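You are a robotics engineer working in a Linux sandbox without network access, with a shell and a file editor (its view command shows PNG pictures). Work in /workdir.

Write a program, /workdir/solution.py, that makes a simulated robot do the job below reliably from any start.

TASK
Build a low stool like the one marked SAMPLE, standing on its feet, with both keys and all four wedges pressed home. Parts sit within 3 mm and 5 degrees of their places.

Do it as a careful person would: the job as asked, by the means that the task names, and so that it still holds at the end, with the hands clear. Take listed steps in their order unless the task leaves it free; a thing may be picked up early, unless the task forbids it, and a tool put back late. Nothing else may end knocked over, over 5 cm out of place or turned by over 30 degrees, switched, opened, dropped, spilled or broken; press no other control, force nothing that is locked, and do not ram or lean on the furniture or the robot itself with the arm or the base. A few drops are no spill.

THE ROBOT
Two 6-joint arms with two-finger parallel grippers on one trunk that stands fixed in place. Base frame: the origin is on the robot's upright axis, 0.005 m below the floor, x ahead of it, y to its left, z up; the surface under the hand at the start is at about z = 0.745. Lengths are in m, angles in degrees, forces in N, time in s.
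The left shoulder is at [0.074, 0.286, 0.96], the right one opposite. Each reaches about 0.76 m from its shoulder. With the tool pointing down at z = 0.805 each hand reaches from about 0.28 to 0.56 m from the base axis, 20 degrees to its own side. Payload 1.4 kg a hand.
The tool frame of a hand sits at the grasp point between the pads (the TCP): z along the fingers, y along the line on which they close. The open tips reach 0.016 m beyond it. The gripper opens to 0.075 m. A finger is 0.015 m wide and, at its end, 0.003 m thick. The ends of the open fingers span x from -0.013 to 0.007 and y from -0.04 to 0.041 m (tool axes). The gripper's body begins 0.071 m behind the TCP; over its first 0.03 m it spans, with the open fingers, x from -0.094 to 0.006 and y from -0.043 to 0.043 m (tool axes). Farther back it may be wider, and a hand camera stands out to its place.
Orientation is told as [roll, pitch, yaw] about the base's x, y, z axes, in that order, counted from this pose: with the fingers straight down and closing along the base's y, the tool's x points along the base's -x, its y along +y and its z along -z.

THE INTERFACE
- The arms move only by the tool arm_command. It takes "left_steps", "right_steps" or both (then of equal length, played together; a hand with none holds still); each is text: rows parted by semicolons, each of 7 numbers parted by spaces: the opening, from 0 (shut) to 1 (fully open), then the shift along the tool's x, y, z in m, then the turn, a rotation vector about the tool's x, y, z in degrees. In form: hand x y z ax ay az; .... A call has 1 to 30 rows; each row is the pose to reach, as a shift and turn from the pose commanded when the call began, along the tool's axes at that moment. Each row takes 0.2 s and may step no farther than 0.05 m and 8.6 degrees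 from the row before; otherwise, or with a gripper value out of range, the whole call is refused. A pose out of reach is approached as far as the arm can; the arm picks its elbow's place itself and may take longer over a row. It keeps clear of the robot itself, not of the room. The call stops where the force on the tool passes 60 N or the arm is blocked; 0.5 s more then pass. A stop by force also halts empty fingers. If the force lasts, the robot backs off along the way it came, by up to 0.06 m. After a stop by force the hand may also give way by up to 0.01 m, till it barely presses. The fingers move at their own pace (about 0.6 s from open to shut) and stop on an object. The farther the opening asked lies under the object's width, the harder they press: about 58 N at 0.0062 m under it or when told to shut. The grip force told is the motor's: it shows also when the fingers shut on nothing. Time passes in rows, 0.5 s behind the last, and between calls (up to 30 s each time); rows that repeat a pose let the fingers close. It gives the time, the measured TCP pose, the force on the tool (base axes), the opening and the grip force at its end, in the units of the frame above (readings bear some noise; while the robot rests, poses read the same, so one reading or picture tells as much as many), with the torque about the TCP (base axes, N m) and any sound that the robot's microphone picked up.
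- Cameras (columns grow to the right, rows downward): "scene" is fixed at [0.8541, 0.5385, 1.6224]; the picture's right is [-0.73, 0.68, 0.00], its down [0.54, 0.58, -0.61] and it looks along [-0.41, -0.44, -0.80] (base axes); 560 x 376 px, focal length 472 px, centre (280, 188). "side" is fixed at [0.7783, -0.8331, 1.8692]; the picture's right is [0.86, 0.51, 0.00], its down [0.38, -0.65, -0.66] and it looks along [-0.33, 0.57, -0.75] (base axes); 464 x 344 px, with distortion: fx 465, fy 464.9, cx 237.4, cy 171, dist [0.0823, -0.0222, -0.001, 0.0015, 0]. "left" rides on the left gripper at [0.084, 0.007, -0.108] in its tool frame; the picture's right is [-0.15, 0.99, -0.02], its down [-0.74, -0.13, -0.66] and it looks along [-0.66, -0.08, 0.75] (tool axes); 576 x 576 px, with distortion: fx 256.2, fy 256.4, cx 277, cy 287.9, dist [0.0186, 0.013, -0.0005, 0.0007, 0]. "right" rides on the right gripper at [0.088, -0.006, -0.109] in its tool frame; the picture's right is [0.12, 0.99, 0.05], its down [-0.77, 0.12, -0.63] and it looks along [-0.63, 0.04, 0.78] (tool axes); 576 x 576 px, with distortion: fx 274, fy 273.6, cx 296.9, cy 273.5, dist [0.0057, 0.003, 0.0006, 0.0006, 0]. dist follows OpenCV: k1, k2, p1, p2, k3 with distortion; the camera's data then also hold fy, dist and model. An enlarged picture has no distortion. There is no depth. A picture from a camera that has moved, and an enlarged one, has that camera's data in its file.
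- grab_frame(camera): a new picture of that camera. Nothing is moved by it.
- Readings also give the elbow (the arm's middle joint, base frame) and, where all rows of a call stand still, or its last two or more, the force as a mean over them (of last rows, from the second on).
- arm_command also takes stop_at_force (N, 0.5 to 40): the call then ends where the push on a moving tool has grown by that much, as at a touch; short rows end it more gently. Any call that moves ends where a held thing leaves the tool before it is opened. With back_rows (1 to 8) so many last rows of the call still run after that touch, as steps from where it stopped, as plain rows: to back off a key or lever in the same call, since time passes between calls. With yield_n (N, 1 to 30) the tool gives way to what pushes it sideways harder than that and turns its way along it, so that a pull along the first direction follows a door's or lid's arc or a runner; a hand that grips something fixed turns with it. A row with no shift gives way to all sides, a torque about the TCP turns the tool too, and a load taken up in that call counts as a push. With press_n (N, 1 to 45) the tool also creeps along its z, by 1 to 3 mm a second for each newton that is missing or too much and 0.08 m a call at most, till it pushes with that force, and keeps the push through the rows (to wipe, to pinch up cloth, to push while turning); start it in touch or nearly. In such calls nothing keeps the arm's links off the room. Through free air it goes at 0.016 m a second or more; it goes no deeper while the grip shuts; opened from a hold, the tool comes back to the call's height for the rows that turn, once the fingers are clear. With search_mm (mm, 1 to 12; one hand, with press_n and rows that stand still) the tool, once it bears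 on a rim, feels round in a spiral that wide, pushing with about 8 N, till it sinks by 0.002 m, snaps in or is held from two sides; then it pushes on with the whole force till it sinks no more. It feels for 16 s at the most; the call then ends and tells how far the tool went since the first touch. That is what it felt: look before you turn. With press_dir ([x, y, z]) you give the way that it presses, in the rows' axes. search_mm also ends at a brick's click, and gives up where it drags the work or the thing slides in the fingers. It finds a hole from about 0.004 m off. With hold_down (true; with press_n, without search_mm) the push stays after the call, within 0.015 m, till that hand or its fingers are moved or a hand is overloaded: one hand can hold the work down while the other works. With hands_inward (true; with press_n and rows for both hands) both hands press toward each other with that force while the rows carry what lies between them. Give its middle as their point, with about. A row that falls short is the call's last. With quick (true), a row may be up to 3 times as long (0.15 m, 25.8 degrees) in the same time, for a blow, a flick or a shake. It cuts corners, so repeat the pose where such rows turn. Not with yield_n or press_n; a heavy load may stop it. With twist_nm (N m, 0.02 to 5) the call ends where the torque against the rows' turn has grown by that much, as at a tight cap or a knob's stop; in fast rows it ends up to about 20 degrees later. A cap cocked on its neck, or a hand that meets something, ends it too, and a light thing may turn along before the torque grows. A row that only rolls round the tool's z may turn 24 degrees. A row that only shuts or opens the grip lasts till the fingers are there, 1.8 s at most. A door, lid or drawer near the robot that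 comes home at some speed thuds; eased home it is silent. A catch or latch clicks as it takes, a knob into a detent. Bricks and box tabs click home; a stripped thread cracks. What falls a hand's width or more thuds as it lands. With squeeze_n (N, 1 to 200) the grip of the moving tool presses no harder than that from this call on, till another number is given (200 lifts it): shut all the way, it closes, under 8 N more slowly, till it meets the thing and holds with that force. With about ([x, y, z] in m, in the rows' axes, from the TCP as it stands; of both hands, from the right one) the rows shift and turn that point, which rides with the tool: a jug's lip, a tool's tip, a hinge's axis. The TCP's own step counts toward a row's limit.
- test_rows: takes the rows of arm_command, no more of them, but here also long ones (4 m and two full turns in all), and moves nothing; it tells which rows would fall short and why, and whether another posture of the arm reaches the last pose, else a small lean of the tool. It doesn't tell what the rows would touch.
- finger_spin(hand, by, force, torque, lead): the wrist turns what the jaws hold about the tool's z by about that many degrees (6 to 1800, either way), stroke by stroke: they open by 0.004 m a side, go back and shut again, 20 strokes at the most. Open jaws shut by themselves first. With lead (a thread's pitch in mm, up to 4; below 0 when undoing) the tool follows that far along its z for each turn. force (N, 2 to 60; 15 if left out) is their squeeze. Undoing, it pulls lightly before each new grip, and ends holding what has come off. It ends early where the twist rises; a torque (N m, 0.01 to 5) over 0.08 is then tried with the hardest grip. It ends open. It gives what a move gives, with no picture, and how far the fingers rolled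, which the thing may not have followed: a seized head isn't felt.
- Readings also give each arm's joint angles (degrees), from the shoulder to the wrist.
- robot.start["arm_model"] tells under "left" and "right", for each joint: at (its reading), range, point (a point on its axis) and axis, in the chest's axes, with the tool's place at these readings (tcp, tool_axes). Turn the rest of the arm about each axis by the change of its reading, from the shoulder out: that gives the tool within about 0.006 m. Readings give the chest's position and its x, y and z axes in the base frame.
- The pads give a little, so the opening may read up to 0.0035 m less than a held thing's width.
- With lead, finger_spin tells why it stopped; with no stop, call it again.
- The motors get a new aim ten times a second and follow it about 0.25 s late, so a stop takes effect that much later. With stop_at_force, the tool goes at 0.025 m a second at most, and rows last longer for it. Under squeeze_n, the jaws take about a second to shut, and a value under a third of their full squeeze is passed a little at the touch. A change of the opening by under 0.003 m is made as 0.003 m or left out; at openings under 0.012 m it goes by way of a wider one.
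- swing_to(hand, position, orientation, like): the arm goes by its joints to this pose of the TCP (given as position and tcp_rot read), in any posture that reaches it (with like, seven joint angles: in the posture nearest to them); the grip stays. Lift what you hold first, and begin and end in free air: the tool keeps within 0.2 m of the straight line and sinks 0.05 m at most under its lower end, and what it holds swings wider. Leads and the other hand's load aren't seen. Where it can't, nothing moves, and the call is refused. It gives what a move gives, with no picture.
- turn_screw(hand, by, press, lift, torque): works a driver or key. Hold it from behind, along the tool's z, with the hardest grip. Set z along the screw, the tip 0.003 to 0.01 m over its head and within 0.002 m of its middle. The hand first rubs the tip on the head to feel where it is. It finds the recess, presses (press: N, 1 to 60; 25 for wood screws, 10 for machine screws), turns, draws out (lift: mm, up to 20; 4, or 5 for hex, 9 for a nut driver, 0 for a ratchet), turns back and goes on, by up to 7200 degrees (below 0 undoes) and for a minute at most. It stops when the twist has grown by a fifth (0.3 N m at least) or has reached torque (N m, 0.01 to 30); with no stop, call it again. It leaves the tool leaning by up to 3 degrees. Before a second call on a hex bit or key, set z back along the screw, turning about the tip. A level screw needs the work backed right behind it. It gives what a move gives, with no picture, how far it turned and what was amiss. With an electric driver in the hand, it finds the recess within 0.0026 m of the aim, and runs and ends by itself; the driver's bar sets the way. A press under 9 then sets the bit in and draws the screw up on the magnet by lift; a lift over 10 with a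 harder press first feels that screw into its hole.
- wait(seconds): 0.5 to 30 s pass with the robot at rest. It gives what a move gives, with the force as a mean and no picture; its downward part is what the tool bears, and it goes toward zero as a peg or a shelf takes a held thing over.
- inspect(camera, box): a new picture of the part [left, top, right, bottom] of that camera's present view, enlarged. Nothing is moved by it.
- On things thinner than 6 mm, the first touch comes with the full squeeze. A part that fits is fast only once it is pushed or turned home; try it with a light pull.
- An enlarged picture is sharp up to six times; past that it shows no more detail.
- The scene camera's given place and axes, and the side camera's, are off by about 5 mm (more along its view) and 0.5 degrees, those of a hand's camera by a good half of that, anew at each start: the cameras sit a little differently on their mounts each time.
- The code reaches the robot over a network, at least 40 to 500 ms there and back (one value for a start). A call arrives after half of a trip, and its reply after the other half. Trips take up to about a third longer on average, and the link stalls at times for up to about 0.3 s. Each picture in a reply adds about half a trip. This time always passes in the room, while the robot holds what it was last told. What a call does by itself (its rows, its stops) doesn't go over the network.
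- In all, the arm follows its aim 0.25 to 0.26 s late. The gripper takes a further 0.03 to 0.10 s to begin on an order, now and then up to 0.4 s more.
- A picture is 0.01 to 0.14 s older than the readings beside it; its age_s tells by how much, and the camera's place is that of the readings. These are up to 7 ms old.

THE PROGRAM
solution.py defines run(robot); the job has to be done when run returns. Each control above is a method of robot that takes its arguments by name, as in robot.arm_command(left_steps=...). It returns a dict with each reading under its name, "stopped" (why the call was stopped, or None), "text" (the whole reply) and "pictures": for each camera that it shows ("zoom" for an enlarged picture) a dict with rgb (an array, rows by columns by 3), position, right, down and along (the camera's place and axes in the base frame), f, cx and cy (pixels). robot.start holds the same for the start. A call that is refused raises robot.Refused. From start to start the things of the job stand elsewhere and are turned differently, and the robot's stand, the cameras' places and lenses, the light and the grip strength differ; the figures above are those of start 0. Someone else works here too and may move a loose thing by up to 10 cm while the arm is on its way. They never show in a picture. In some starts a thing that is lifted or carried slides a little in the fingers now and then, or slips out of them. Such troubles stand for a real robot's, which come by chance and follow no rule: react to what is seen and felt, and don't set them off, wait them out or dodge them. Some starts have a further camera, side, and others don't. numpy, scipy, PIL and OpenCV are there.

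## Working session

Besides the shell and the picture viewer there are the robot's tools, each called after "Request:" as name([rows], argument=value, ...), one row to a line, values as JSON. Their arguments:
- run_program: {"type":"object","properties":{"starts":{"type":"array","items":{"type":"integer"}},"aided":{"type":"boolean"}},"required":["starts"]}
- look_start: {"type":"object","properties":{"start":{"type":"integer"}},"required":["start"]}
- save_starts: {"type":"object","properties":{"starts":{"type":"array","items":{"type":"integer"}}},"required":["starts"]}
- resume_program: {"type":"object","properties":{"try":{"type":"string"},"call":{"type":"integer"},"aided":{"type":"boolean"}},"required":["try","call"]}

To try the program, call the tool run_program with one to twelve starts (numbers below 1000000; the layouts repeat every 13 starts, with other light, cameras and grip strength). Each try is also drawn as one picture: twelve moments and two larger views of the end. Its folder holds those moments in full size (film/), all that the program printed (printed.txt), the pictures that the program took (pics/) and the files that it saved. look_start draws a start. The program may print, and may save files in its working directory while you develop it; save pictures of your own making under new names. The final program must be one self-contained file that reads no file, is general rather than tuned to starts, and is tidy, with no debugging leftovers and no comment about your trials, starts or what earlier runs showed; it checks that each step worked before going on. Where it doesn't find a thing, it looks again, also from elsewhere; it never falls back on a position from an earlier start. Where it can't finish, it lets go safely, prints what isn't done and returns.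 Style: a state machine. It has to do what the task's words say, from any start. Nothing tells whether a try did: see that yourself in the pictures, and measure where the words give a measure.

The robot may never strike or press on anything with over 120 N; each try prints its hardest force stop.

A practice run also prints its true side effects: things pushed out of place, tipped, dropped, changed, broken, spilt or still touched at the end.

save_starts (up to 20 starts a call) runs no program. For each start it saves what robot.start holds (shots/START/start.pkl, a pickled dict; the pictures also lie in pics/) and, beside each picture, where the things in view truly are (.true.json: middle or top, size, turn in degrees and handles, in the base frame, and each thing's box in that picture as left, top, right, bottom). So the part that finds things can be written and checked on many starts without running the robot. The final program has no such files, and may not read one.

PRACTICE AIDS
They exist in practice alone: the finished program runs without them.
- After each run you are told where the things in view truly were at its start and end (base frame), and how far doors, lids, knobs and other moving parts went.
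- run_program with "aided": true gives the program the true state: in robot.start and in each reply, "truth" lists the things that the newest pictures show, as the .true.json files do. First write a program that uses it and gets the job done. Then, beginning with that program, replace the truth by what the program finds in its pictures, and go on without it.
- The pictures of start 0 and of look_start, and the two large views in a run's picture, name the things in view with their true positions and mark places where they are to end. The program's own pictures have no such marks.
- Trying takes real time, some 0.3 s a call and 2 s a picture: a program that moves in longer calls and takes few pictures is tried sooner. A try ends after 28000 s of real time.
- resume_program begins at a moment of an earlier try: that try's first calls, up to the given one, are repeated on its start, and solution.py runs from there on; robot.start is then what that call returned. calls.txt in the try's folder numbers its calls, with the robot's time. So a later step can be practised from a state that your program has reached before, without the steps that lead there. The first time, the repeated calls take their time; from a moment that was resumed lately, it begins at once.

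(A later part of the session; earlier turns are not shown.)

```bash
cd /workdir && sed -n 470,930p src/j_job.py
```

```text
                hands.bring(arm, home(1.5), step=0.005)
                hands.unsettle(foot, 1)
                hands.watch([arm], [end, foot])
                if self.offset(end, home())[2] < 0.006:
                    break
        else:
            raise Setback("the end doesn't go into its foot")
        slot.part, hands.towed[foot], arm.way_out = end, end, None
        if slot is self.slots[FIRST] or abs(end.T[1, 0]) < 0.5:
            self.leave_end(arm)
        return self.next_step

    def leave_end(self, arm):
        """Let an end down in its foot and let go of it; with a stretcher in it alone, both lean till its tip rests."""
        hands, end = self.hands, arm.load
        foot, leans = self.slot_of(end).host.part, len(self.scene.family(end)) > 1 and not self.threaded

        def on_edge(lean):
            return hands.mm(21, 0, 0) @ pose(R=rot(Y, leans * lean)) @ hands.mm(-21, 0, 0)

        hands.bring(arm, foot.world() @ on_edge(14) @ hands.mm(0, 0, 23), step=0.003)
        hands.towed.pop(foot, None)
        foot.T = foot.T @ on_edge(tilt_of(end.world()))
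        self.scene.loosen(foot, leans, (0, 2.5 * leans, 0))
        hands.unsettle(foot, 1.5)
        hands.release(arm, foot, hands.mm(0, 0, 24), (0.3, 0.3, 0.1), (0.2, 1.2, 0.3))
        hands.withdraw(arm)
        hands.watch([arm], [end])

    def weary_arms(self):
        """The arms that have held an end through several setbacks."""
        return [arm for arm in self.rig.arms.values() if arm.load and arm.fumbles > 4]

    def change_grip(self):
        """Let go of such an end, so that it is looked at and taken anew."""
        self.leave_end(self.weary_arms()[0])
        return self.next_step

    def take_end(self, slot, shift):
        """Take a standing end by its faces, so that it can be brought to its slot shifted by some millimetres."""
        end = slot.part
        for margin in MARGINS:
            plan = self.planner.hold(slot, end.world(), shift, self.rig.things([end]), margin)
            if plan:
                self.hands.take(end, plan)
                self.hands.towed[slot.host.part] = end
                return
        raise Setback("an end can't be held")

    def bring_near(self):
        """While both hands are free, lay the next part where the builder can take it alone."""
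        planner, slot, layout = self.planner, self.next_slot(), self.layout()
        part = self.supply(slot)[0]
        plan = None if planner.delivery(part, layout[part], slot, layout) else planner.aside(part, layout, [slot])
        if plan is None:
            return self.hold_first_end
        self.move(part, plan)
        return self.next_step

    def hold_first_end(self):
        """The holder takes the first end and draws it out, with its foot, to make room for the second."""
        hands, slot, holder = self.hands, self.slots[FIRST], self.planner.holder
        self.take_end(slot, -SPARE)
        self.levelled = False
        hands.bring(holder, lifted(slot.part.world(), 0.002), self.upright(slot, -SPARE, 2), step=0.008)
        hands.watch([holder], [slot.part], hands.middle(slot.part), 0.22)
        return self.next_step

    def thread(self, home, host, mouth, depth):
        """The builder slides its load along the stretcher's tenon till it is within some millimetres of home."""
        rig, hands, scale = self.rig, self.hands, self.scene.scale
        arm, holder = self.planner.builder, self.planner.holder
        for _ in range(3):
            hands.line_up(arm, lambda: home(61), [host], mouth, [holder])
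            held, left = holder.tool.T, 56
            for force in (0, 0, 3, 6, 9):
                push = force * home(0)[:3, 0]
                goal = home(max(left - 14, 36) if left > 46 else depth - 5)
                if force:
                    rig.glide_both({arm: (hands.tool_for(arm, goal), arm.yielding(-push, mouth)),
                                    holder: (held, holder.yielding(push, mouth))}, 0.002)
                    rig.relax(arm, holder)
                else:
                    hands.bring(arm, goal, step=0.003)
                hands.watch([arm, holder], [arm.load, host])
                left = self.offset(arm.load, home(0))[0] * 1000 / scale
                if DEBUG: print('   thread',force,self.offset(arm.load, home(0))*1000,np.degrees(rotvec(inv(home(0))@arm.load.world())),arm.force,holder.force)
                if left < depth:
                    return
                if left > 53.5:
                    break
        raise Setback("the stretcher doesn't go into an end")

    def fit_stretcher(self):
        hands, arm, holder = self.hands, self.planner.builder, self.planner.holder
        end, stretcher = holder.load, arm.load

        def home(out, height=0):
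            return end.world() @ hands.mm(95 + out, 0, 32 + height)

        mouth = (end.world() @ hands.mm(10, 0, 54))[:3, 3]
        hands.carry(arm, home(SPARE + 10, 10))
        hands.watch([holder], [end], mouth, 0.2)
        self.thread(home, end, mouth, 2)
        self.rig.relax(arm)
        sagging = hands.mm(0, 0, 54) @ pose(R=rot(Y, 2)) @ hands.mm(95, 0, -22)
        hands.release(arm, end, sagging, (1, 1.5, 2), (0.5, 1.3, 1.2))
        self.slots[STRETCHER].part, self.levelled = stretcher, False
        hands.withdraw(arm, 0.06)
        hands.unsettle(end, 1)
        hands.watch([arm, holder], [stretcher], hands.middle(stretcher), 0.3)
        return self.next_step

    def level_stretcher(self):
        """The holder leans the first end back till the stretcher's free tip is a little above its final height."""
        hands, slots, holder = self.hands, self.slots, self.planner.holder
        end, stretcher = slots[FIRST].part, slots[STRETCHER].part
        for _ in range(4):
            level, tip = self.upright(slots[STRETCHER], -SPARE, 3), hands.mm(141, 0, 22)
            point = (level @ tip)[:3, 3]
            self.rig.settle(holder, level @ inv(end.T @ stretcher.T), 0.002, point)
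            self.scene.loosen(stretcher, 0.3, 0.3)
            hands.watch([holder], [stretcher], point, 0.25)
            miss = (stretcher.world() @ tip)[:3, 3] - point
            if DEBUG: print('   tip miss',miss*1000)
            if -0.002 < miss[2] < 0.004 and np.linalg.norm(miss) < 0.006:
                self.levelled = True
                return self.next_step
        raise Setback("the stretcher can't be held level")

    def thread_second_end(self):
        """Slide the second end, with its foot, over the stretcher's tip."""
        hands, arm, stretcher = self.hands, self.planner.builder, self.slots[STRETCHER].part

        def home(out):
            T = stretcher.world()
            x, y, _ = (T @ hands.mm(95, 0, 0))[:3, 3]
            return flat_pose(x, y, 0, yaw_of(T)) @ hands.mm(out, 0, 0) @ pose((T @ hands.mm(141, 0, -31.5))[2, 3] * Z)

        if arm.load is None:
            self.take_end(self.slots[SECOND], -24)
        self.thread(home, stretcher, (stretcher.world() @ hands.mm(141, 0, 22))[:3, 3], 46)
        self.threaded, arm.way_out = True, None
        return self.close_frame

    def gaps(self):
        """How far each end stands off the stretcher's shoulder."""
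        stretcher, mortise = self.slots[STRETCHER], self.hands.mm(0, 0, 54)
        return [np.sign(slot.place[0]) * (inv(self.home(slot, stretcher)) @ slot.part.world() @ mortise)[0, 3]
                for slot in (self.slots[FIRST], self.slots[SECOND])]

    def frame_is_open(self):
        """Whether an end is still held, or stands so far off that it would be in its key's way."""
        unkeyed = [gap for gap, key in zip(self.gaps(), self.slots[KEYS]) if key.part is None]
        return bool(self.hands.towed) or (self.closings < 4 and max(unkeyed, default=0) > 0.0018)

    def close_frame(self):
        """Both hands push the ends home on the stretcher and let go."""
        hands, planner, slots, scale = self.hands, self.planner, self.slots, self.scene.scale
        ends, stretcher = {planner.holder: slots[FIRST], planner.builder: slots[SECOND]}, slots[STRETCHER].part
        for arm, slot in ends.items():
            if arm.load is None:
                self.take_end(slot, 0)
        self.squeeze(1.5, 2, 0.004)
        for force in (4, 8, 14)[min(self.closings, 2):]:
            self.squeeze(0, force, 0.001)
            self.squeeze(-1, 0, 0.001)
            hands.watch(ends, [arm.load for arm in ends])
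            if DEBUG: print('   gaps',np.array(self.gaps())*1000)
            if sum(self.gaps()) < 0.003:
                break
        self.closings, hands.towed = self.closings + 1, {}
        self.scene.loosen(planner.stool, (4, 4, 0), (0, 0, 2))
        for arm, slot in ends.items():
            hands.release(arm, planner.stool, slot.home(scale), (2, 0.4, 0.1), (0.2, 1.2, 0.8))
            self.scene.reset(slot.host.part, planner.stool, slot.host.home(scale), (2, 0.6, 0.01), (0.01, 0.01, 1))
        self.jolt()
        for arm in ends:
            hands.withdraw(arm)
        hands.watch(ends, [slot.part for slot in slots[FIRST:SECOND + 1]], hands.middle(stretcher), 0.35)
        if DEBUG: print('   gaps',np.array(self.gaps())*1000)
        return self.next_step

    def squeeze(self, height, force, step):
        """Push both ends against the stretcher's shoulders, their feet a little ahead."""
        hands, planner, goals = self.hands, self.planner, {}
        for arm, slot, side in ((planner.holder, self.slots[FIRST], 1), (planner.builder, self.slots[SECOND], -1)):
            mortise = self.upright(slot, 0, 54 + height)
            T = mortise @ pose(R=rot(Y, -side)) @ hands.mm(0, 0, -54)
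            goals[arm] = hands.tool_for(arm, T), arm.yielding(side * force * mortise[:3, 0], mortise[:3, 3])
        self.rig.glide_both(goals, step)
        if DEBUG: print('   closed',[a.force for a in goals],[np.degrees(rotvec(inv(planner.site)@a.load.world())) for a in goals])

    # -- keys, boards and wedges ---------------------------------------------

    def jolt(self):
        """Allow that the stool has slid and that its joints have worked; the stretcher rests in its mortises."""
        hands, stool = self.hands, self.planner.stool
        hands.unsettle(stool, 1.5)
        for slot in self.slots:
            if slot.kind == "stretcher":
                resting = slot.home(self.scene.scale) @ hands.mm(0, 0, -0.4)
                self.scene.reset(slot.part, stool, resting, (0.01, 0.01, 0.3), (0.5, 0.15, 0.01))
            elif slot.part and not (slot.kind == "key" and slot.driven):
                self.scene.loosen(slot.part, (0.4, 0.15, 0.1), (0.1, 0.3, 0.2))

    def start_pin(self):
        """Start a key or wedge in its hole: tilted, one edge of its tip dips in and is slid against the wall."""
        rig, hands, planner = self.rig, self.hands, self.planner
        slot, arm = self.next_slot(), self.carrier()
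        (rim, tight), host = HOLES[slot.kind], slot.host.part

        def at(height, aside=0.0, tilt=0.0):
            gap = np.sign(slot.lean) * (self.gaps()[int(slot.lean > 0)] / 2 - 0.0006)
            tip = self.seat(slot) @ pose(gap * X) @ hands.mm(*height * Z + aside * tight)
            return tip @ pose(R=rot(np.cross(Z, tight), tilt))

        def has_room(T, slack=0.0):
            tool = hands.tool_for(arm, T)
            return (arm.leeway(tool) > 1
                    and rig.room(arm, [inverse(arm.hand, tool)], arm.gripped + slack, rig.things())[0] > 0.001)

        def ease(tilt):
            return min(arm.leeway(hands.tool_for(arm, at(rim + 5, 0, tilt))), 20)

        def widest(side):
            usable = (tilt for tilt in side * np.array([11, 8, 5]) if ease(tilt) > min(ease(0) - 1, 8))
            return next((tilt for tilt in usable if has_room(at(rim - 5, 0, tilt))), 2 * side)

        mouth = at(rim)[:3, 3]
        if DEBUG: pin = arm.load
        hands.carry(arm, at(rim + 16) @ hands.mm(6 * np.sign(slot.lean), 0, 0), [host])
        for tilt in sorted(map(widest, (1, -1)), key=lambda tilt: -abs(tilt) - ease(tilt) / 3) * 3:
            side = np.sign(tilt)
            self.jolt()
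            hands.line_up(arm, lambda: at(rim + 5, -2.5 * side, tilt), [host], mouth)
            if DEBUG: print('   lined up',tilt,'ease %.0f'%ease(tilt),self.offset(pin, at(rim))*1000,arm.force)
            wall = 2 * side * planner.site[:3, :3] @ tight
            steps = ((-2.5, -2.5, 0 * Z), (-2, 0.5, wall - Z), (-0.7, 0.5, wall - Z), (-6, 0.5, wall - 2 * Z))
            hands.bring(arm, *[at(rim + height, aside * side, tilt) for height, aside, _ in steps], step=0.001,
                        forces=[force for _, _, force in steps])
            if DEBUG: print('   slid',self.offset(pin, at(rim))*1000,arm.force)
            hands.bring(arm, at(rim - 8), step=0.005, forces=[-4 * Z])
            if DEBUG: print('   straight',self.offset(pin, at(rim))*1000,arm.force)
            rig.relax(arm)
            if self.has_entered(arm):
                break
        else:
            raise Setback("the %s doesn't go into its hole" % slot.kind)
        levels = range(27, 5 if slot.kind == "key" else -1, -3)
        deepest = min(itertools.takewhile(lambda height: has_room(at(height - 1), 0.008), levels), default=27)
        rig.sink(arm, mouth, hands.tool_for(arm, at(deepest))[2, 3], 22 if slot.kind == "key" else 6)
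        if deepest == 0:
            rig.press(arm, mouth)
        rig.relax(arm)
        self.leave_pin(arm)
        return self.next_step

    def is_in_hole(self, pin, slack=0.0):
        """Whether a part is a key or wedge with its tip in the next hole, or within some slack of that."""
        slot = self.next_slot()
        if slot is None or slot.kind != pin.kind or pin.kind not in PINS:
            return False
        *aside, height = self.offset(pin, self.seat(slot) @ self.hands.mm(0, 0, HOLES[pin.kind][0]))
        if DEBUG: print('   seen',np.r_[aside,height]*1000)
        return height < slack - 0.0012 and math.hypot(*aside) < slack + 0.008 and tilt_of(pin.world()) < 30

    def has_entered(self, arm):
        """See whether a hand's load has entered the next hole; then it counts as built in and mustn't be pulled.

        A frame that has gone along with the hand hangs on the pin."""
        hands, slot, pin = self.hands, self.next_slot(), arm.load
        if self.is_in_hole(pin, 0.02):
            self.jolt()
            hands.unsettle(pin, 0.5)
            report = hands.compare(hands.pictures([arm], pin.world()[:3, 3] + 0.006 * Z), [slot.host.part, pin])
            if self.is_in_hole(pin) or is_amiss(report, slot.host.part) or "snap" in self.rig.heard:
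                slot.part = pin
        return self.slot_of(pin) is not None

    def leave_pin(self, arm):
        hands, planner, pin = self.hands, self.planner, arm.load
        slot, T = self.slot_of(pin), inv(planner.site) @ pin.world()
        astray = (T - inv(planner.site) @ self.seat(slot))[:3, 3] * (1, 1, 0)
        astray -= np.clip(astray, -0.006, 0.006)
        slot.driven = "snap" in self.rig.heard
        hands.release(arm, planner.stool, shifted(T, -astray), (1, 0.5, 1.5), (1.5, 2, 1), 0.01)
        hands.withdraw(arm, 0.03)
        hands.unsettle(planner.stool, 1000 * np.linalg.norm(astray))
        self.jolt()
        hands.examine(arm, pin)
        if DEBUG: print('   pin',self.offset(pin, self.seat(self.slot_of(pin)))*1000,np.degrees(rotvec(inv(self.seat(self.slot_of(pin)))@pin.world())))

    def height(self, slot):
        """How far a key or wedge stands above its place."""
        return self.offset(slot.part, self.seat(slot))[2]

    def head(self, slot):
        return apply(slot.part.world(), SHAPES[slot.kind].high * Z * self.scene.scale)

    def proud_pins(self):
        """The slots whose key or wedge isn't home yet."""
        return [slot for slot in self.slots if slot.kind in PINS and slot.part and not slot.driven]

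    def poise(self, slot):
        """Put shut fingertips just over a key or wedge; return the arm, and its tool's pose for any such height."""
        rig, planner, pin = self.rig, self.planner, slot.part

        def above(height):
            return pose(self.head(slot) + height * Z, planner.site[:3, :3])

        way = np.array([above(height) for height in (0.02, 0, -0.001 - self.height(slot))])
        plan = planner.approach(make_pokes(slot.kind), way, rig.things([pin]))
        if DEBUG: DEBUG.plan(pin, plan)
        self.hands.go(plan.arm, above(0.02) @ plan.grasp, 0.0)
        self.hands.watch([plan.arm], [pin])
        rig.glide(plan.arm, above(0.004) @ plan.grasp)
        rig.settle(plan.arm, above(0.004) @ plan.grasp, 0.0012)
        slot.pushes += 1
        return plan.arm, lambda height: above(height) @ plan.grasp

    def ease_off(self, arm, slot, over):
        """Raise the fingertips off a key or wedge and see how far it has gone."""
        pin = slot.part
        pin.T = pin.T @ pose(min(arm.tool.T[2, 3] + arm.force[2] / FLEX - over(0)[2, 3], 0) * Z)
        self.scene.loosen(pin, (0.5, 0.2, 2), (0.5, 1.5, 0.5))
        self.rig.relax(arm)
        self.rig.glide(arm, over(0.025))
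        self.jolt()
        self.hands.examine(arm, pin)
        if DEBUG: print('   pin',self.offset(pin, self.seat(slot))*1000,np.degrees(rotvec(inv(self.seat(slot))@pin.world())))

    def drive_key(self):
        """A key has no firm stop: it is pressed nearly home, then on by short strokes with a look after each."""
        rig, slot = self.rig, self.proud_pins()[0]

        def way():
            """Downward, righting the key and leaning it on its end, which keeps its tip out of the mortise."""
            aim = self.seat(slot) @ self.hands.mm(-6 * np.sign(slot.lean), 0, 64)
            return np.clip((aim[:3, 3] - self.head(slot)) * (30, 30, 0), -0.3, 0.3) - Z

        arm, over = self.poise(slot)
        travel = max(self.height(slot) - 0.005, 0.25 * self.height(slot))
        level, force = rig.sink(arm, self.head(slot), over(-travel)[2, 3], 40, way())
        self.ease_off(arm, slot, over)
        slot.limit = max(slot.limit, force) + 8
        # Once eased, a key may slide under much less force than before, so the strokes begin well short of it.
        level, force, idle = level + max(0.0004 * force, 0.001), 0.6 * force, 0
        for _ in range(35):
            height = self.height(slot)
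            if height < 0.0004 or force > (48 if height < 0.002 else min(slot.limit, 48 if height < 0.012 else 40)):
                break
            level -= min(height * min(0.2 + 0.05 * idle, 0.8), 0.004)
            T, lead = arm.bearing(lifted(over(0), level - over(0)[2, 3]), force * way(), self.head(slot))
            rig.glide(arm, over(0.004), T, T, T, T, step=0.005, leads=[share * lead for share in (0, 0, 0.5, 0.85, 1)])
            if DEBUG: print('      sink left %.1f force %s'%(1000*(arm.tool.T[2, 3]-level),arm.force))
            force = max(arm.force[2], 0)
            self.ease_off(arm, slot, over)
            idle = idle + 1 if self.height(slot) > height - 0.0004 else 0
        slot.driven = self.height(slot) < 0.0004 * min(slot.pushes, 6)
        self.hands.withdraw(arm, 0.02)
        return self.next_step if slot.driven or self.height(slot) < 0.002 else self.square_key

    def square_key(self):
        """Free a key that has stuck, by pinching it flat against its end."""
        rig, hands, slot = self.rig, self.hands, self.proud_pins()[0]
        end = self.slots[FIRST if slot.lean < 0 else SECOND].part

        def astride(height):
            return end.world() @ hands.mm(8 * np.sign(slot.lean), 0, 96 + height)

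        plan = self.planner.approach(make_clamps(), np.array([astride(height) for height in (50, 25, 0)]), rig.things())
        if DEBUG: DEBUG.plan(end, plan)
        hands.go(plan.arm, astride(50) @ plan.grasp, plan.opening)
        hands.watch([plan.arm], [end])
        rig.glide(plan.arm, astride(0) @ plan.grasp)
        rig.settle(plan.arm, astride(0) @ plan.grasp, 0.0015)
        rig.set_grip(plan.arm, 0, 5)
        rig.set_grip(plan.arm, plan.opening)
        hands.withdraw(plan.arm)
        self.jolt()
        self.scene.loosen(slot.part, (1, 0.2, 0.5), (0.5, 2, 1.5))
        hands.examine(plan.arm, slot.part, [end])
        if DEBUG: print('   pin',self.offset(slot.part, self.seat(slot))*1000,np.degrees(rotvec(inv(self.seat(slot))@slot.part.world())))
        return self.next_step

    def drive_wedge(self):
        """Press a wedge harder and harder till it snaps home."""
        rig, slot = self.rig, self.proud_pins()[0]
        arm, over = self.poise(slot)
        rig.sink(arm, self.head(slot), over(-self.height(slot))[2, 3], 6)
        snapped = rig.press(arm, self.head(slot))
        self.ease_off(arm, slot, over)
        slot.driven = snapped or (slot.pushes > 1 and self.height(slot) < 0.0006)
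        self.hands.withdraw(arm, 0.02)
        return self.next_step

    def lay_board(self):
        hands, planner, scale = self.hands, self.planner, self.scene.scale
        slot, arm = self.next_slot(), self.carrier()
        board, ends = arm.load, [self.slots[index].part for index in (FIRST, SECOND)]

        def home(height=0):
            a, b = ((end.world() @ hands.mm(0, slot.place[1], 110 + height))[:3, 3] for end in ends)
            return flat_pose(*(a + b) / 2, math.degrees(math.atan2(*(b - a)[1::-1])))

        def proud():
            return max((inv(home()) @ board.world() @ hands.mm(x, 0, 0))[2, 3] for x in (-95, 95))

        hands.carry(arm, home(38), ends)
        for _ in range(4):
            hands.line_up(arm, lambda: home(26), ends, [(home(20) @ hands.mm(x, 0, 0))[:3, 3] for x in (-95, 95)])
            hands.bring(arm, home(10), step=0.003)
            self.jolt()
            hands.unsettle(board, 1.5)
            hands.watch([arm], [board])
            if DEBUG: print('   board',self.offset(board, home())*1000,proud()*1000,arm.force)
            if proud() < 0.016 * scale:
                hands.bring(arm, home(-3), step=0.003)
                if DEBUG: print('   board',self.offset(board, home())*1000,proud()*1000,arm.force)
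                if proud() < 0.003:
                    break
        else:
            raise Setback("the board doesn't go over its tenons")
        self.rig.relax(arm)
        hands.release(arm, planner.stool, slot.home(scale), (0.5, 0.5, 1.5), (0.5, 1, 0.3), 0.009)
        slot.part = board
        hands.withdraw(arm)
        self.jolt()
        hands.watch([arm], [board], home()[:3, 3], 0.3)
        if DEBUG: print('   board',self.offset(board, home())*1000,proud()*1000,arm.force)
        return self.next_step

    def inspect_stool(self):
        """Look closely at both ends of the stool; a wedge that stands proud is pressed again."""
        hands = self.hands

        def measure_anew(pin):
            pin.T = inv(pin.parent.world()) @ self.seat(self.slot_of(pin))
            hands.shove(pin, 6)

        self.jolt()
        for key in self.slots[KEYS]:
            self.scene.loosen(key.part, (1.5, 0.5, 1), 1.5)
            for views in hands.look_round(self.head(key), 0.18, 1):
                self.rig.fit(views, [slot.part for slot in (key, *self.slots[WEDGES])], measure_anew)
        for slot in self.slots[WEDGES]:
            slot.driven = self.height(slot) < 0.001 or slot.pushes > 2
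        if DEBUG: DEBUG.final(self)
        if self.proud_pins():
            return self.next_step
        for arm in self.rig.arms.values():
            hands.rest(arm)
        return self.report


def run(robot):
    job = Job(robot)
    job.run(job.survey)
```

```bash
cd /workdir && cat src/f_rig.py; cat off.py; cat exp/dbg.py; cat exp/debug.py
```

```text
# ----------------------------------------------------------------------------
# The robot as a whole: looking, and moving without touching what it shouldn't
# ----------------------------------------------------------------------------


TOUCH = 10.0  # an upward force beyond what the joints' friction makes up
MOST_LEAD = 15.0  # degrees by which a command may lead a joint before the wrist gives out


class Setback(Exception):
    """A step didn't go as planned, perhaps because a thing has moved; the job takes stock and tries again."""

    def __init__(self, text, thing=None):
        super().__init__(text)
        self.thing = thing


class NoWay(Setback):
    """An arm can't get to a pose without touching something, and hasn't moved."""


def straight(arm, A, B, step):
    """Joint angles along the straight way from one tool pose to another, or None if it leaves the reach."""
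    count = int(max(distance(A, B), angle_between(A, B) * 0.004) / step) + 1
    poses = np.array([blend(A, B, t) for t in np.arange(1, count + 1) / count])
    return inverse(arm.hand, poses) if arm.leeway(poses).min() > -3 else None


def between(start, goal, step=0.015):
    """Evenly spaced joint angles from start to goal."""
    span = np.abs(goal - start) @ np.radians([0.55, 0.5, 0.4, 0.3, 0.25, 0.15])
    return np.linspace(start, goal, int(span / step) + 2)[1:]


def displaced(arm, q, shift):
    """Joint angles that shift the tool, leaning it outward if its reach calls for that."""
    frames = joint_frames(arm.hand, q)
    axis = np.cross(unit((frames[-1, :3, 3] - frames[0, :3, 3]) * (1, 1, 0)), Z)
    for tilt in (0, 15, 30, 45):
        moved = pose(frames[-1, :3, 3] + shift, rot(axis, tilt) @ frames[-1, :3, :3])
        if arm.leeway(moved) > 2:
            return inverse(arm.hand, moved)
    return q


class Rig:
    def __init__(self, robot):
        self.robot = robot
        self.scene = Scene(0.96, 0.03)
        self.bench = self.scene.add(Node("bench", None, pose((0, 0, 0.74))), (0.001, 0.001, 10), 0.001)
        self.arms = {hand: Arm(robot, self.scene, hand) for hand in HANDS}
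        self.cameras = {hand: arm.camera for hand, arm in self.arms.items()}
        for name, data in robot.start["pictures"].items():
            if name not in HANDS:
                self.cameras[name] = self.scene.add(Node(name, None, camera_pose(data)), (5, 5, 8), 0.5)
        self.fixed_cameras = [name for name in self.cameras if name not in HANDS]
        self.trunk = Solid(trunk_shape(), 1.0, np.eye(4))
        self.random = np.random.default_rng(1)
        self.heard = ""

    def free_arms(self):
        return [arm for arm in self.arms.values() if arm.load is None]

    # -- looking -------------------------------------------------------------

    def picture(self, name, point=None, span=0.1):
        """A view from a camera; with a point, enlarged to show a span around it."""
        if point is None:
            data = self.robot.grab_frame(camera=name)["pictures"][name]
        else:
            lens = self.robot.start["pictures"][name]
            size = np.array(lens["rgb"].shape[1::-1])
            x, y, depth = apply(inv(self.cameras[name].world()), point)
            depth = max(depth, 0.03)
            half = size / 2 * np.clip(span * lens["f"] / depth / size.min(), 1 / 6, 0.95)
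            pixel = lens["cx"] + lens["f"] * x / depth, lens["cy"] + lens["f"] * y / depth
            middle = np.clip(pixel, half, size - half)
            corners = [int(v) for v in (*(middle - half), *(middle + half))]
            data = self.robot.inspect(camera=name, box=corners)["pictures"]["zoom"]
        if name in self.arms:
            self.arms[name].sense_picture(data)
        return View(data, self.cameras[name])

    def sees(self, name, point, span):
        """Whether a camera has a view of what lies round a point, with no arm in the way."""
        view = View(self.robot.start["pictures"][name], self.cameras[name])
        around = point + span / 5 * np.vstack([np.eye(3), -np.eye(3)])
        local = apply(inv(view.camera.world()), around)
        pixels = view.project(local)
        unhidden = self.scene.cast(view, pixels)[0] > local[:, 2] - span / 2
        return np.sum(view.inside(pixels, 5) & (local[:, 2] > 0.03) & unhidden) >= 2

    def vantages(self, point, span, count):
        """Free hands with poses above all things, from which they see round a point in directions far apart."""
        things, around = self.things(), point + span / 5 * np.vstack([np.eye(3), -np.eye(3)[:2], np.zeros(3)])
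        options, chosen = [], []

        def share_seen(eye, solids):
            depths = [shape.cast(apply(inv(T), eye) / size, (around - eye) @ T[:3, :3] / size)[0]
                      for shape, size, T in solids]
            return np.mean(np.min(depths, axis=0) > 0.95)

        def merit(option):
            return option[0] + min([np.linalg.norm(option[3] - other[3]) for other in chosen] + [0.8])

        for arm in self.free_arms():
            draws = self.random.uniform((-0.3, -0.3, -180, -20), (0.3, 0.3, 180, 70), (1500, 4))
            tools = np.array([tool_pose((*point[:2] + (x, y), self.floor() + 0.22), *turn) for x, y, *turn in draws])
            for T in tools[arm.leeway(tools) > 8]:
                camera, q = T @ arm.camera.T, inverse(arm.hand, T)
                sight = point - camera[:3, 3]
                if unit(sight) @ camera[:3, 2] > 0.8 and self.room(arm, [q], FULL_OPENING, things)[0] > 0.015:
                    own = [body._replace(T=body.T[0]) for body, _ in arm.hand_bodies(T[None], FULL_OPENING)]
                    worth = share_seen(camera[:3, 3], things + own) - np.linalg.norm(sight)
                    options.append((worth, arm, T, unit(sight)))
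        while options and len(chosen) < count:
            chosen.append(max(options, key=merit))
        return [(arm, T) for _, arm, T, _ in chosen]

    def fit(self, views, suspects=(), loosen=None):
        """Fit the scene to some views; a suspect is taken to have moved only if that clearly suits them better."""
        scene = self.scene
        before, prior = scene.snapshot(), scene.cov.copy()
        held = {arm.load: arm.load.T for arm in self.arms.values() if arm.load in suspects}

        def shoved(node):
            scene.restore(before)
            scene.cov = prior.copy()
            loosen(node)

        def slid_down(node):
            scene.reset(node, node.parent, held[node], (1, 0.4, 1), (0.3, 1.2, 0.3), node.parent.T)
            scene.loosen(node, (0, 0, 4), 0, WORLD)
            return scene.seek(views, node)

        def swivelled(node):
            loosen(node)
            return scene.seek(views, node)

        report = scene.fit(views)
        for node, suppose in [*itertools.product(suspects, [shoved]), *itertools.product(held, [slid_down, swivelled])]:
            share, weight = report.get(node, (1, 0))
            if share < 0.93:
                after, cov = scene.snapshot(), scene.cov.copy()
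                step = suppose(node)
                wider = scene.cov.copy()
                other = scene.fit(views, step)
                if DEBUG: DEBUG.moved(self,node,report,other,after,suppose.__name__)
                if other.get(node, (0, 0))[0] > share + 0.04 + 1.5 / weight:
                    report, prior = other, wider
                else:
                    scene.restore(after)
                    scene.cov = cov
        for arm in self.arms.values():
            arm.locate(arm.q)
        return report

    # -- room ----------------------------------------------------------------

    def floor(self):
        return self.bench.T[2, 3]

    def ground(self, point):
        """The height of the first surface below a point."""
        hits = [shape.cast(apply(inv(T), point) / size, -T[None, 2, :3] / size) for shape, size, T in self.things()]
        return max(point[2] - min(drop[0] for drop, _ in hits), self.floor())

    def things(self, without=()):
        """The solids of all things that no hand carries, but for some."""
        away = set(without) | {arm.tool for arm in self.arms.values()}
        return [self.scene.solid(node) for node in self.scene.nodes
                if node.shape is not None and node.stuff != "robot" and away.isdisjoint(node.chain())]

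    def carried(self, arm):
        """The solids that ride with a hand, in its tool's axes."""
        return [self.scene.solid(node, inv(arm.tool.T) @ node.world()) for node in self.scene.nodes
                if node.tracked and arm.tool in node.chain()]

    def partner(self, arm):
        """The solids of the other arm and of what it carries."""
        other = self.arms["left" if arm.hand == "right" else "right"]
        loads = [Solid(shape, size, other.tool.T @ T) for shape, size, T in self.carried(other)]
        return other.solids(other.joints(), other.width) + loads

    def busy(self):
        """The solids of an arm that holds something while the other is free."""
        return self.partner(*self.free_arms()) if len(self.free_arms()) == 1 else []

    def room(self, arm, path, opening, obstacles, carried=(), limit=0.02):
        """The gap between an arm and the obstacles, the bench and the trunk at each of some joint angles."""
        result = np.full(len(path), limit)
        for body, extra in arm.bodies(path, opening, carried):
            others = obstacles if body.shape is arm.links[0].shape else obstacles + [self.trunk]
            gaps = np.minimum(clearances(body, others, limit + extra), heights(body) - self.floor())
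            result = np.minimum(result, gaps - extra)
        return result

    def route(self, arm, goal):
        """Joint angles that lead an arm freely to a goal, or None."""
        hand, start = arm.hand, arm.joints()
        obstacles, carried = self.things() + self.partner(arm), self.carried(arm)
        opening = arm.gripped if arm.load else max(arm.width, arm.grip * FULL_OPENING)
        ends = [forward(hand, q) for q in (start, goal)]
        at_ends = self.room(arm, [start, goal], opening, obstacles, carried, 0.03)
        if at_ends[1] < -0.003:
            return None

        def needed(T, margin):
            """Near its ends, a route needs no more room than there is at them."""
            return min(margin, *(gap - 0.002 + 0.15 * distance(T, end) for gap, end in zip(at_ends, ends))) - 1e-6

        def is_free(a, b, margin):
            path = between(a, b)
            for part in (path[2::5], path):
                need = [needed(forward(hand, q), margin) for q in part]
                if len(part) and np.any(self.room(arm, part, opening, obstacles, carried, margin) < need):
                    return False
            return True

        for margin in (0.025, 0.012):
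            for level in min(T[2, 3] for T in ends) + np.array([0, 0.04, 0.08, 0.12, 0.17, 0.22, 0.28]):
                stops = [displaced(arm, q, (level - T[2, 3]) * Z)
                         for q, T in zip((start, goal), ends) if level > T[2, 3]]
                legs = sorted(itertools.pairwise([start, *stops, goal]), key=lambda leg: -np.abs(leg[1] - leg[0]).sum())
                if all(is_free(a, b, margin) for a, b in legs):
                    return stops + [goal]
            shifts = self.random.normal((0, 0, 0.07), (0.06, 0.06, 0.05), (24, 3))
            exits = [[far for far in (displaced(arm, q, shift) for shift in shifts) if is_free(q, far, margin)] or [q]
                     for q in (start, goal)]
            for attempt in range(50):
                first, last = (self.random.choice(options) for options in exits)
                detour = self.random.normal((0, -20, 5, 0, 0, 0), (15, 15, 20, 20, 10, 30))
                middle = (first + last) / 2 + (attempt > 20) * detour
                if leeway(middle) > 8 and is_free(first, middle, margin) and is_free(middle, last, margin):
                    return [first, middle, last, goal]
        return None

    # -- moving --------------------------------------------------------------

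    def sense(self, reply):
        self.heard += str(reply.get("heard", ""))
        for arm in self.arms.values():
            arm.sense(reply)

    def play(self, plans, hold=0):
        """Send each arm's rows, then hold the last ones; a stop on the way is a setback."""
        count = max(map(len, plans.values())) + hold
        for first in range(0, count, 30):
            span = range(first, min(first + 30, count))
            parts = {arm: [rows[min(i, len(rows) - 1)] for i in span] for arm, rows in plans.items()}
            reply = self.robot.arm_command(**{arm.hand + "_steps": arm.text(rows) for arm, rows in parts.items()})
            self.sense(reply)
            for arm, rows in parts.items():
                arm.aim, arm.lean = (arm.q, 0 * arm.lean) if reply["stopped"] else rows[-1]
            if reply["stopped"]:
                raise Setback(reply["stopped"])

    def travel(self, arm, T):
        """Take a tool through free air to a pose."""
        goal, arm.way_out = inverse(arm.hand, T), None
        stops = self.route(arm, goal) if arm.leeway(T) > -1 else None
        if stops is None:
            raise NoWay("no free way for the %s arm" % arm.hand)
        self.play({arm: arm.rows([q for stop in stops for q in (stop, stop)])}, 2)
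        arm.trim(0.8)

    def line(self, arm, poses, step, leads=()):
        """Rows that take a tool straight through some poses."""
        legs = [straight(arm, A, B, step) for A, B in zip([arm.tool.T, *poses], poses)]
        if any(leg is None for leg in legs):
            raise Setback("a pose is beyond the %s arm's reach" % arm.hand)
        leads = itertools.pairwise([arm.lead, *(leads or np.zeros((len(legs), 6)))])
        leads = [np.linspace(*pair, len(leg) + 1)[1:] for pair, leg in zip(leads, legs)]
        return arm.rows(np.vstack(legs), np.vstack(leads))

    def glide(self, arm, *poses, step=0.012, leads=()):
        self.play({arm: self.line(arm, poses, step, leads)}, 2)

    def glide_both(self, goals, step):
        """Move both tools straight to their poses, each with a lead, arriving together."""
        plans = {arm: self.line(arm, [T], step, [lead]) for arm, (T, lead) in goals.items()}
        count = max(map(len, plans.values()))
        self.play({arm: [rows[i * len(rows) // count] for i in range(count)] for arm, rows in plans.items()}, 2)

    def settle(self, arm, T, tolerance, points=None, tries=4):
        """In free air, repeat a move till the tool, or what it brings to some points, is within a tolerance."""
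        points = np.atleast_2d(T[:3, 3] if points is None else points)
        for attempt in range(tries):
            if arm.force[2] > TOUCH:
                raise Setback("the %s hand bears on something" % arm.hand)
            arm.trim(1 / (attempt + 1.6))
            miss = np.linalg.norm(apply(arm.tool.T @ inv(T), points) - points, axis=1).max()
            if miss < tolerance and angle_between(arm.tool.T, T) < 0.8:
                return
            self.glide(arm, T)

    def sink(self, arm, point, level, limit, way=-Z):
        """Bear down in steps, to a height of the tool or up to a force; return the height asked for and the force."""
        start, idle = arm.tool.T, arm.force[2]
        asked, force, rise = start[2, 3], 0.0, 0.0
        for _ in range(40):
            left = arm.tool.T[2, 3] + force / FLEX - level
            if force > limit or left < 0.0005:
                break
            asked -= np.clip(0.3 * left, 0.001, 0.004)
            T, lead = arm.bearing(lifted(start, asked - start[2, 3]), (force + 0.7 * max(rise, 0)) * way, point)
            self.glide(arm, T, step=0.002, leads=[lead])
            rise = max(arm.force[2] - idle, 0.0) - force
            force += rise
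            if DEBUG: print('      sink left %.1f force %s'%(1000*(arm.tool.T[2, 3]+force/FLEX-level),arm.force),'side',(arm.tool.T-start)[:2,3]*1000)
        return asked, force

    def press(self, arm, point, forces=(15, 25, 33, 40, 46, 52)):
        """Push straight down with one force after the other till something has snapped home; tell whether it has."""
        start = arm.tool.T
        for force in forces:
            lead = arm.yielding(-force * Z, point)
            if "snap" in self.heard or arm.force[2] > max(forces) or np.abs(lead).max() > MOST_LEAD:
                break
            self.glide(arm, lifted(start, arm.tool.T[2, 3] - start[2, 3]), step=0.002, leads=[lead])
            if DEBUG: print('      press %d force %s'%(force,arm.force),'moved',(arm.tool.T-start)[:3,3]*1000,'lead',lead)
        return "snap" in self.heard

    def relax(self, *arms):
        """Take the load off some tools without moving them."""
        for rebound in (0.35, 0.0):
            aims = {arm: np.linspace(arm.aim, arm.q + rebound * (arm.q - arm.aim), 5)[1:] for arm in arms}
            self.play({arm: [(aim, 0 * arm.lean) for aim in aims[arm]] for arm in arms}, 2)
        for arm in arms:
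            arm.lead = np.zeros(6)

    def set_grip(self, arm, opening, hold=3):
        arm.grip = min(1.0, opening / FULL_OPENING)
        self.play({arm: [(arm.aim, arm.lean)]}, hold)
"""offline helper: load the debug build and a state pickle"""
import os
os.environ['OMP_NUM_THREADS']=os.environ['OPENBLAS_NUM_THREADS']='1'
import sys,runpy,types
def env(path=None):
    src=''.join(open(f).read() for f in sorted(__import__('glob').glob(os.environ.get('SRC','/workdir/src')+'/?_*.py'))+['/workdir/exp/dbg.py','/workdir/exp/debug.py'])
    g={'__name__':'<run_path>'}; exec(compile(src,'solution.py','exec'),g); g['print']=print
    if path:
        class R: start={}; Refused=Exception
        spy=g['Spy'](R()); g['job'],g['state']=g['load'](path,spy)
    return g
def overlay(scene,view,k=1.5):
    im=cv2.resize(view.rgb,None,fx=k,fy=k,interpolation=cv2.INTER_CUBIC)
    im=(255*(im/255.)**0.8).astype(np.uint8)
    m=scene.marks(view,3.0)
    if len(m):
        o,s=scene.match(view,m,3.0)
        for p,a,b in zip(m.pixel,o,s):
            c=(0,255,0) if abs(a)<1.0 and b>0.2 else (0,120,255) if b<=0.2 else (255,0,255)
            x,y=np.round((p+0.5)*k-0.5).astype(int); im[y,x]=c; im[y,min(x+1,im.shape[1]-1)]=c
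    return im
def show(ims,out='m.png',cols=2):
    from PIL import Image
    w=max(i.shape[1] for i in ims);rows=[ims[i:i+cols] for i in range(0,len(ims),cols)]
    W=np.zeros((sum(max(i.shape[0] for i in r) for r in rows),w*min(cols,len(ims)),3),np.uint8);y=0
    for r in rows:
        for j,i in enumerate(r): W[y:y+i.shape[0],j*w:j*w+i.shape[1]]=i
        y+=max(i.shape[0] for i in r)
    Image.fromarray(W).save(out)
def rep(r): return ' '.join('%s:%.2f/%d'%(n.kind,a,b) for n,(a,b) in r.items())


import pickle,time,copy
np.set_printoptions(precision=1,suppress=True,linewidth=190)
KIND={'stool foot':'foot','stool end':'end','stool stretcher':'stretcher','seat board':'board','tusk key':'key','tenon wedge':'wedge'}
import builtins
_log=[]
def print(*a,**k):
    if not _log: _log.append(open('log.txt','w',buffering=1))
    builtins.print(*a,**k,file=_log[0])
    if LOUD or (a and isinstance(a[0],str) and a[0].startswith(SAY)): builtins.print(*a,**k)
LOUD=False; SAY=('!!','Not done','Done')
class Spy:
    def __init__(s,robot): s._r=robot; s.start=robot.start; s.Refused=robot.Refused; s.truth=robot.start.get('truth'); s.n=0; s.t=0
    def __getattr__(s,k):
        if k.startswith('__'): raise AttributeError(k)
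        def f(**kw):
            r=getattr(s._r,k)(**kw); s.n+=1
            if r.get('truth'): s.truth=r['truth']
            if 'left_position' in r:
                with open('readings.txt','a') as f: f.write('%d %s rows %s '%(s.n,k,[(h[0],kw[h+'_steps'].count(';')+1) for h in HANDS if h+'_steps' in kw])+' '.join('%s p%s F%s w%.1f g%.0f'%(h[0],np.array(r[h+'_position'])*1000,np.array(r.get(h+'_mean force',r[h+'_ft_force'])),r[h+'_width']*1000,r[h+'_grasp_force']) for h in HANDS if h+'_steps' in kw)+'\n')
            if 'heard' in r['text'] and 'heard' not in r: print('KEYS',list(r))
            for l in r['text'].split('\n'):
                if not l.startswith(('time','left_','right_','chest','left joints','right joints','truth')) and 'left_position' in r and l.strip(): print('   >> [%d]'%s.n,l[:200])
            return r
        return f
class Debug:
    n=0; t0=time.time()
    def __gt__(s,o): return False
    def looked(s,hands,views,report,subjects):
        sc=hands.scene; robot=hands.rig.robot; out=[]
        for n in subjects:
            t='%s %.2f/%d'%(n.kind,*report.get(n,(0,0)))
            if robot.truth and n.shape:
                c=apply(n.world(),n.shape.middle*sc.scale); ts=[x for x in robot.truth if KIND.get(x['name'])==n.kind]
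                if ts:
                    x=min(ts,key=lambda x:np.linalg.norm(x['centre']-c)); t+=' e%s z%s t%s'%((c-x['centre'])*1000,np.round(1000*(x['foot_top_z'][0]-s.z0),1),x.get('tilt'))
            out.append(t)
        print('  look %d [%d] %s'%(s.n,robot.n,''.join(v.camera.kind[:2].replace('le','L').replace('ri','R').replace('sc','c').replace('si','s') for v in views)),' | '.join(out),s.inno,'  low:',rep({n:v for n,v in report.items() if v[0]<0.55 and v[1]>5 and n not in subjects}))
        show([np.pad(o,((0,576-o.shape[0]),(0,576-o.shape[1]),(0,0))) for o in (overlay(sc,v,1)[:576,:576] for v in views)],'look%03d.jpg'%s.n,min(3,len(views))); s.n+=1
    def moved(s,rig,node,a,b,after,how):
        sa,w=a[node]; sb=b.get(node,(0,0))[0]
        if sb>sa+0.04+1.5/w:
            D=inv(after[0][rig.scene.nodes.index(node)])@node.T
            print('   MOVED',node.kind,'in',node.parent.kind,'%.2f->%.2f/%d'%(sa,sb,w),D[:3,3]*1000,np.degrees(rotvec(D)),how)
    def plan(s,part,p):
        print(' PLAN',part.kind,p.arm.hand,'at',apply(p.grasp,PAD)*1000,'close','xyz'[np.abs(p.grasp[:3,1]).argmax()],'tilt',round(math.degrees(math.asin(np.clip(-p.grasp[2,0],-1,1)))),'to',p.way[-1][:3,3]*1000,round(yaw_of(p.way[-1])))
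    def setback(s,job,e):
        import traceback
        if not isinstance(e,Setback): raise e
        print('!! [%d]'%job.rig.robot.n,str(e)[:90],[f.name for f in traceback.extract_tb(e.__traceback__)][1:4],[a.load.kind for a in job.rig.arms.values() if a.load])
    def final(s,job):
        for sl in job.slots: print('   final',sl.kind,job.offset(sl.part,job.home(sl))*1000,np.degrees(rotvec(inv(job.home(sl))@sl.part.world())),sl.pushes,sl.driven)
    def state(s,job,state):
        robot=job.rig.robot
        print('STATE',state.__name__,'call',robot.n,'real %.0f cpu %.0f'%(time.time()-s.t0,time.process_time()),'scale %.3f floor %.1f'%(job.scene.scale,job.rig.floor()*1000))
        if state.__name__ in ('next_step','recover','search'): dump(job,state.__name__,'state_%03d.pkl'%robot.n)
def dump(job,name,path):
    class P(pickle.Pickler):
        def persistent_id(s,o):
            if isinstance(o,Spy): return ('robot',)
            for k,v in SHAPES.items():
                if o is v: return ('shape',k)
            if isinstance(o,type) and globals().get(o.__name__) is o and o.__module__==Job.__module__: return ('class',o.__name__)
        def reducer_override(s,o):
            if type(o).__module__==Job.__module__ and not isinstance(o,type):
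                if isinstance(o,tuple): return type(o),tuple(o)
                return object.__new__,(type(o),),o.__dict__
            return NotImplemented
    r=job.rig.robot
    start={k:v for k,v in r.start.items()}
    with open(path,'wb') as f: P(f).dump((job,name,r.n,Debug.n if 0 else DEBUG.n,DEBUG.z0,start))
def load(path,robot):
    class U(pickle.Unpickler):
        def persistent_load(s,p): return robot if p[0]=='robot' else SHAPES[p[1]] if p[0]=='shape' else globals()[p[1]]
    job,name,robot.n,DEBUG.n,DEBUG.z0,robot.start=U(open(path,'rb')).load()
    for n in job.scene.nodes:
        if 'slot' in n.__dict__: n.unknowns=n.__dict__.pop('slot')
    job.__dict__.setdefault('refound',set()); job.__dict__.setdefault('searched',[])
    if job.planner: job.planner.__dict__.setdefault('visited',[])
    for sl in job.slots:
        sl.__dict__.setdefault('limit',0.0)
    for p in job.parts:
        if p.parent is job.rig.bench and tilt_of(p.T)>45: p.T=plainest(p.kind,job.scene.scale,p.T)
    return job,getattr(job,name)
DEBUG=Debug()
_fit=Rig.fit
def fit(self,views,*a,**k):
    sc=self.scene; v0=sc.values.copy(); P=sc.cov.copy(); cams={n:self.cameras[n].world() for n in HANDS}
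    r=_fit(self,views,*a,**k); DEBUG.inno=''
    for n,arm in self.arms.items():
        if any(v.camera is arm.camera for v in views):
            H=np.zeros((6,len(P))); H[:,arm.tool.unknowns]=arm.tool.basis
            d=H@(sc.values-v0); DEBUG.inno+=' %s:chi%.0f/%.1fmm'%(n[0],d@np.linalg.solve(H@P@H.T,d),1000*np.linalg.norm(d[:3]))
    return r
Rig.fit=fit
RESUME=None
_run=run
def run(robot):
    robot=Spy(robot); DEBUG.z0=robot.truth[0]['foot_top_z'][0] if robot.truth else 0.74
    if robot.truth and not RESUME: DEBUG.z0=[t for t in robot.truth if t['name']=='seat board'][0]['foot_top_z'][0]; print('true floor',DEBUG.z0,'scale',[t for t in robot.truth if t['name']=='seat board'][0]['size'][0]/.28)
    try:
        if RESUME:
            now=dict(robot.start)
            def miss(p):
                job,_=load(p,robot); return sum(np.abs(a.q-np.delete(np.array(now[h+'_joint angles']),2)).sum() for h,a in job.rig.arms.items())
            job,state=load(min(RESUME.split(),key=miss),robot); job.run(state)
        else: _run(robot)
    except Exception as e:
        import traceback; print(traceback.format_exc())
        print('!! CRASH [%d]'%robot.n,repr(e),[f.name for f in traceback.extract_tb(e.__traceback__)][2:])
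```

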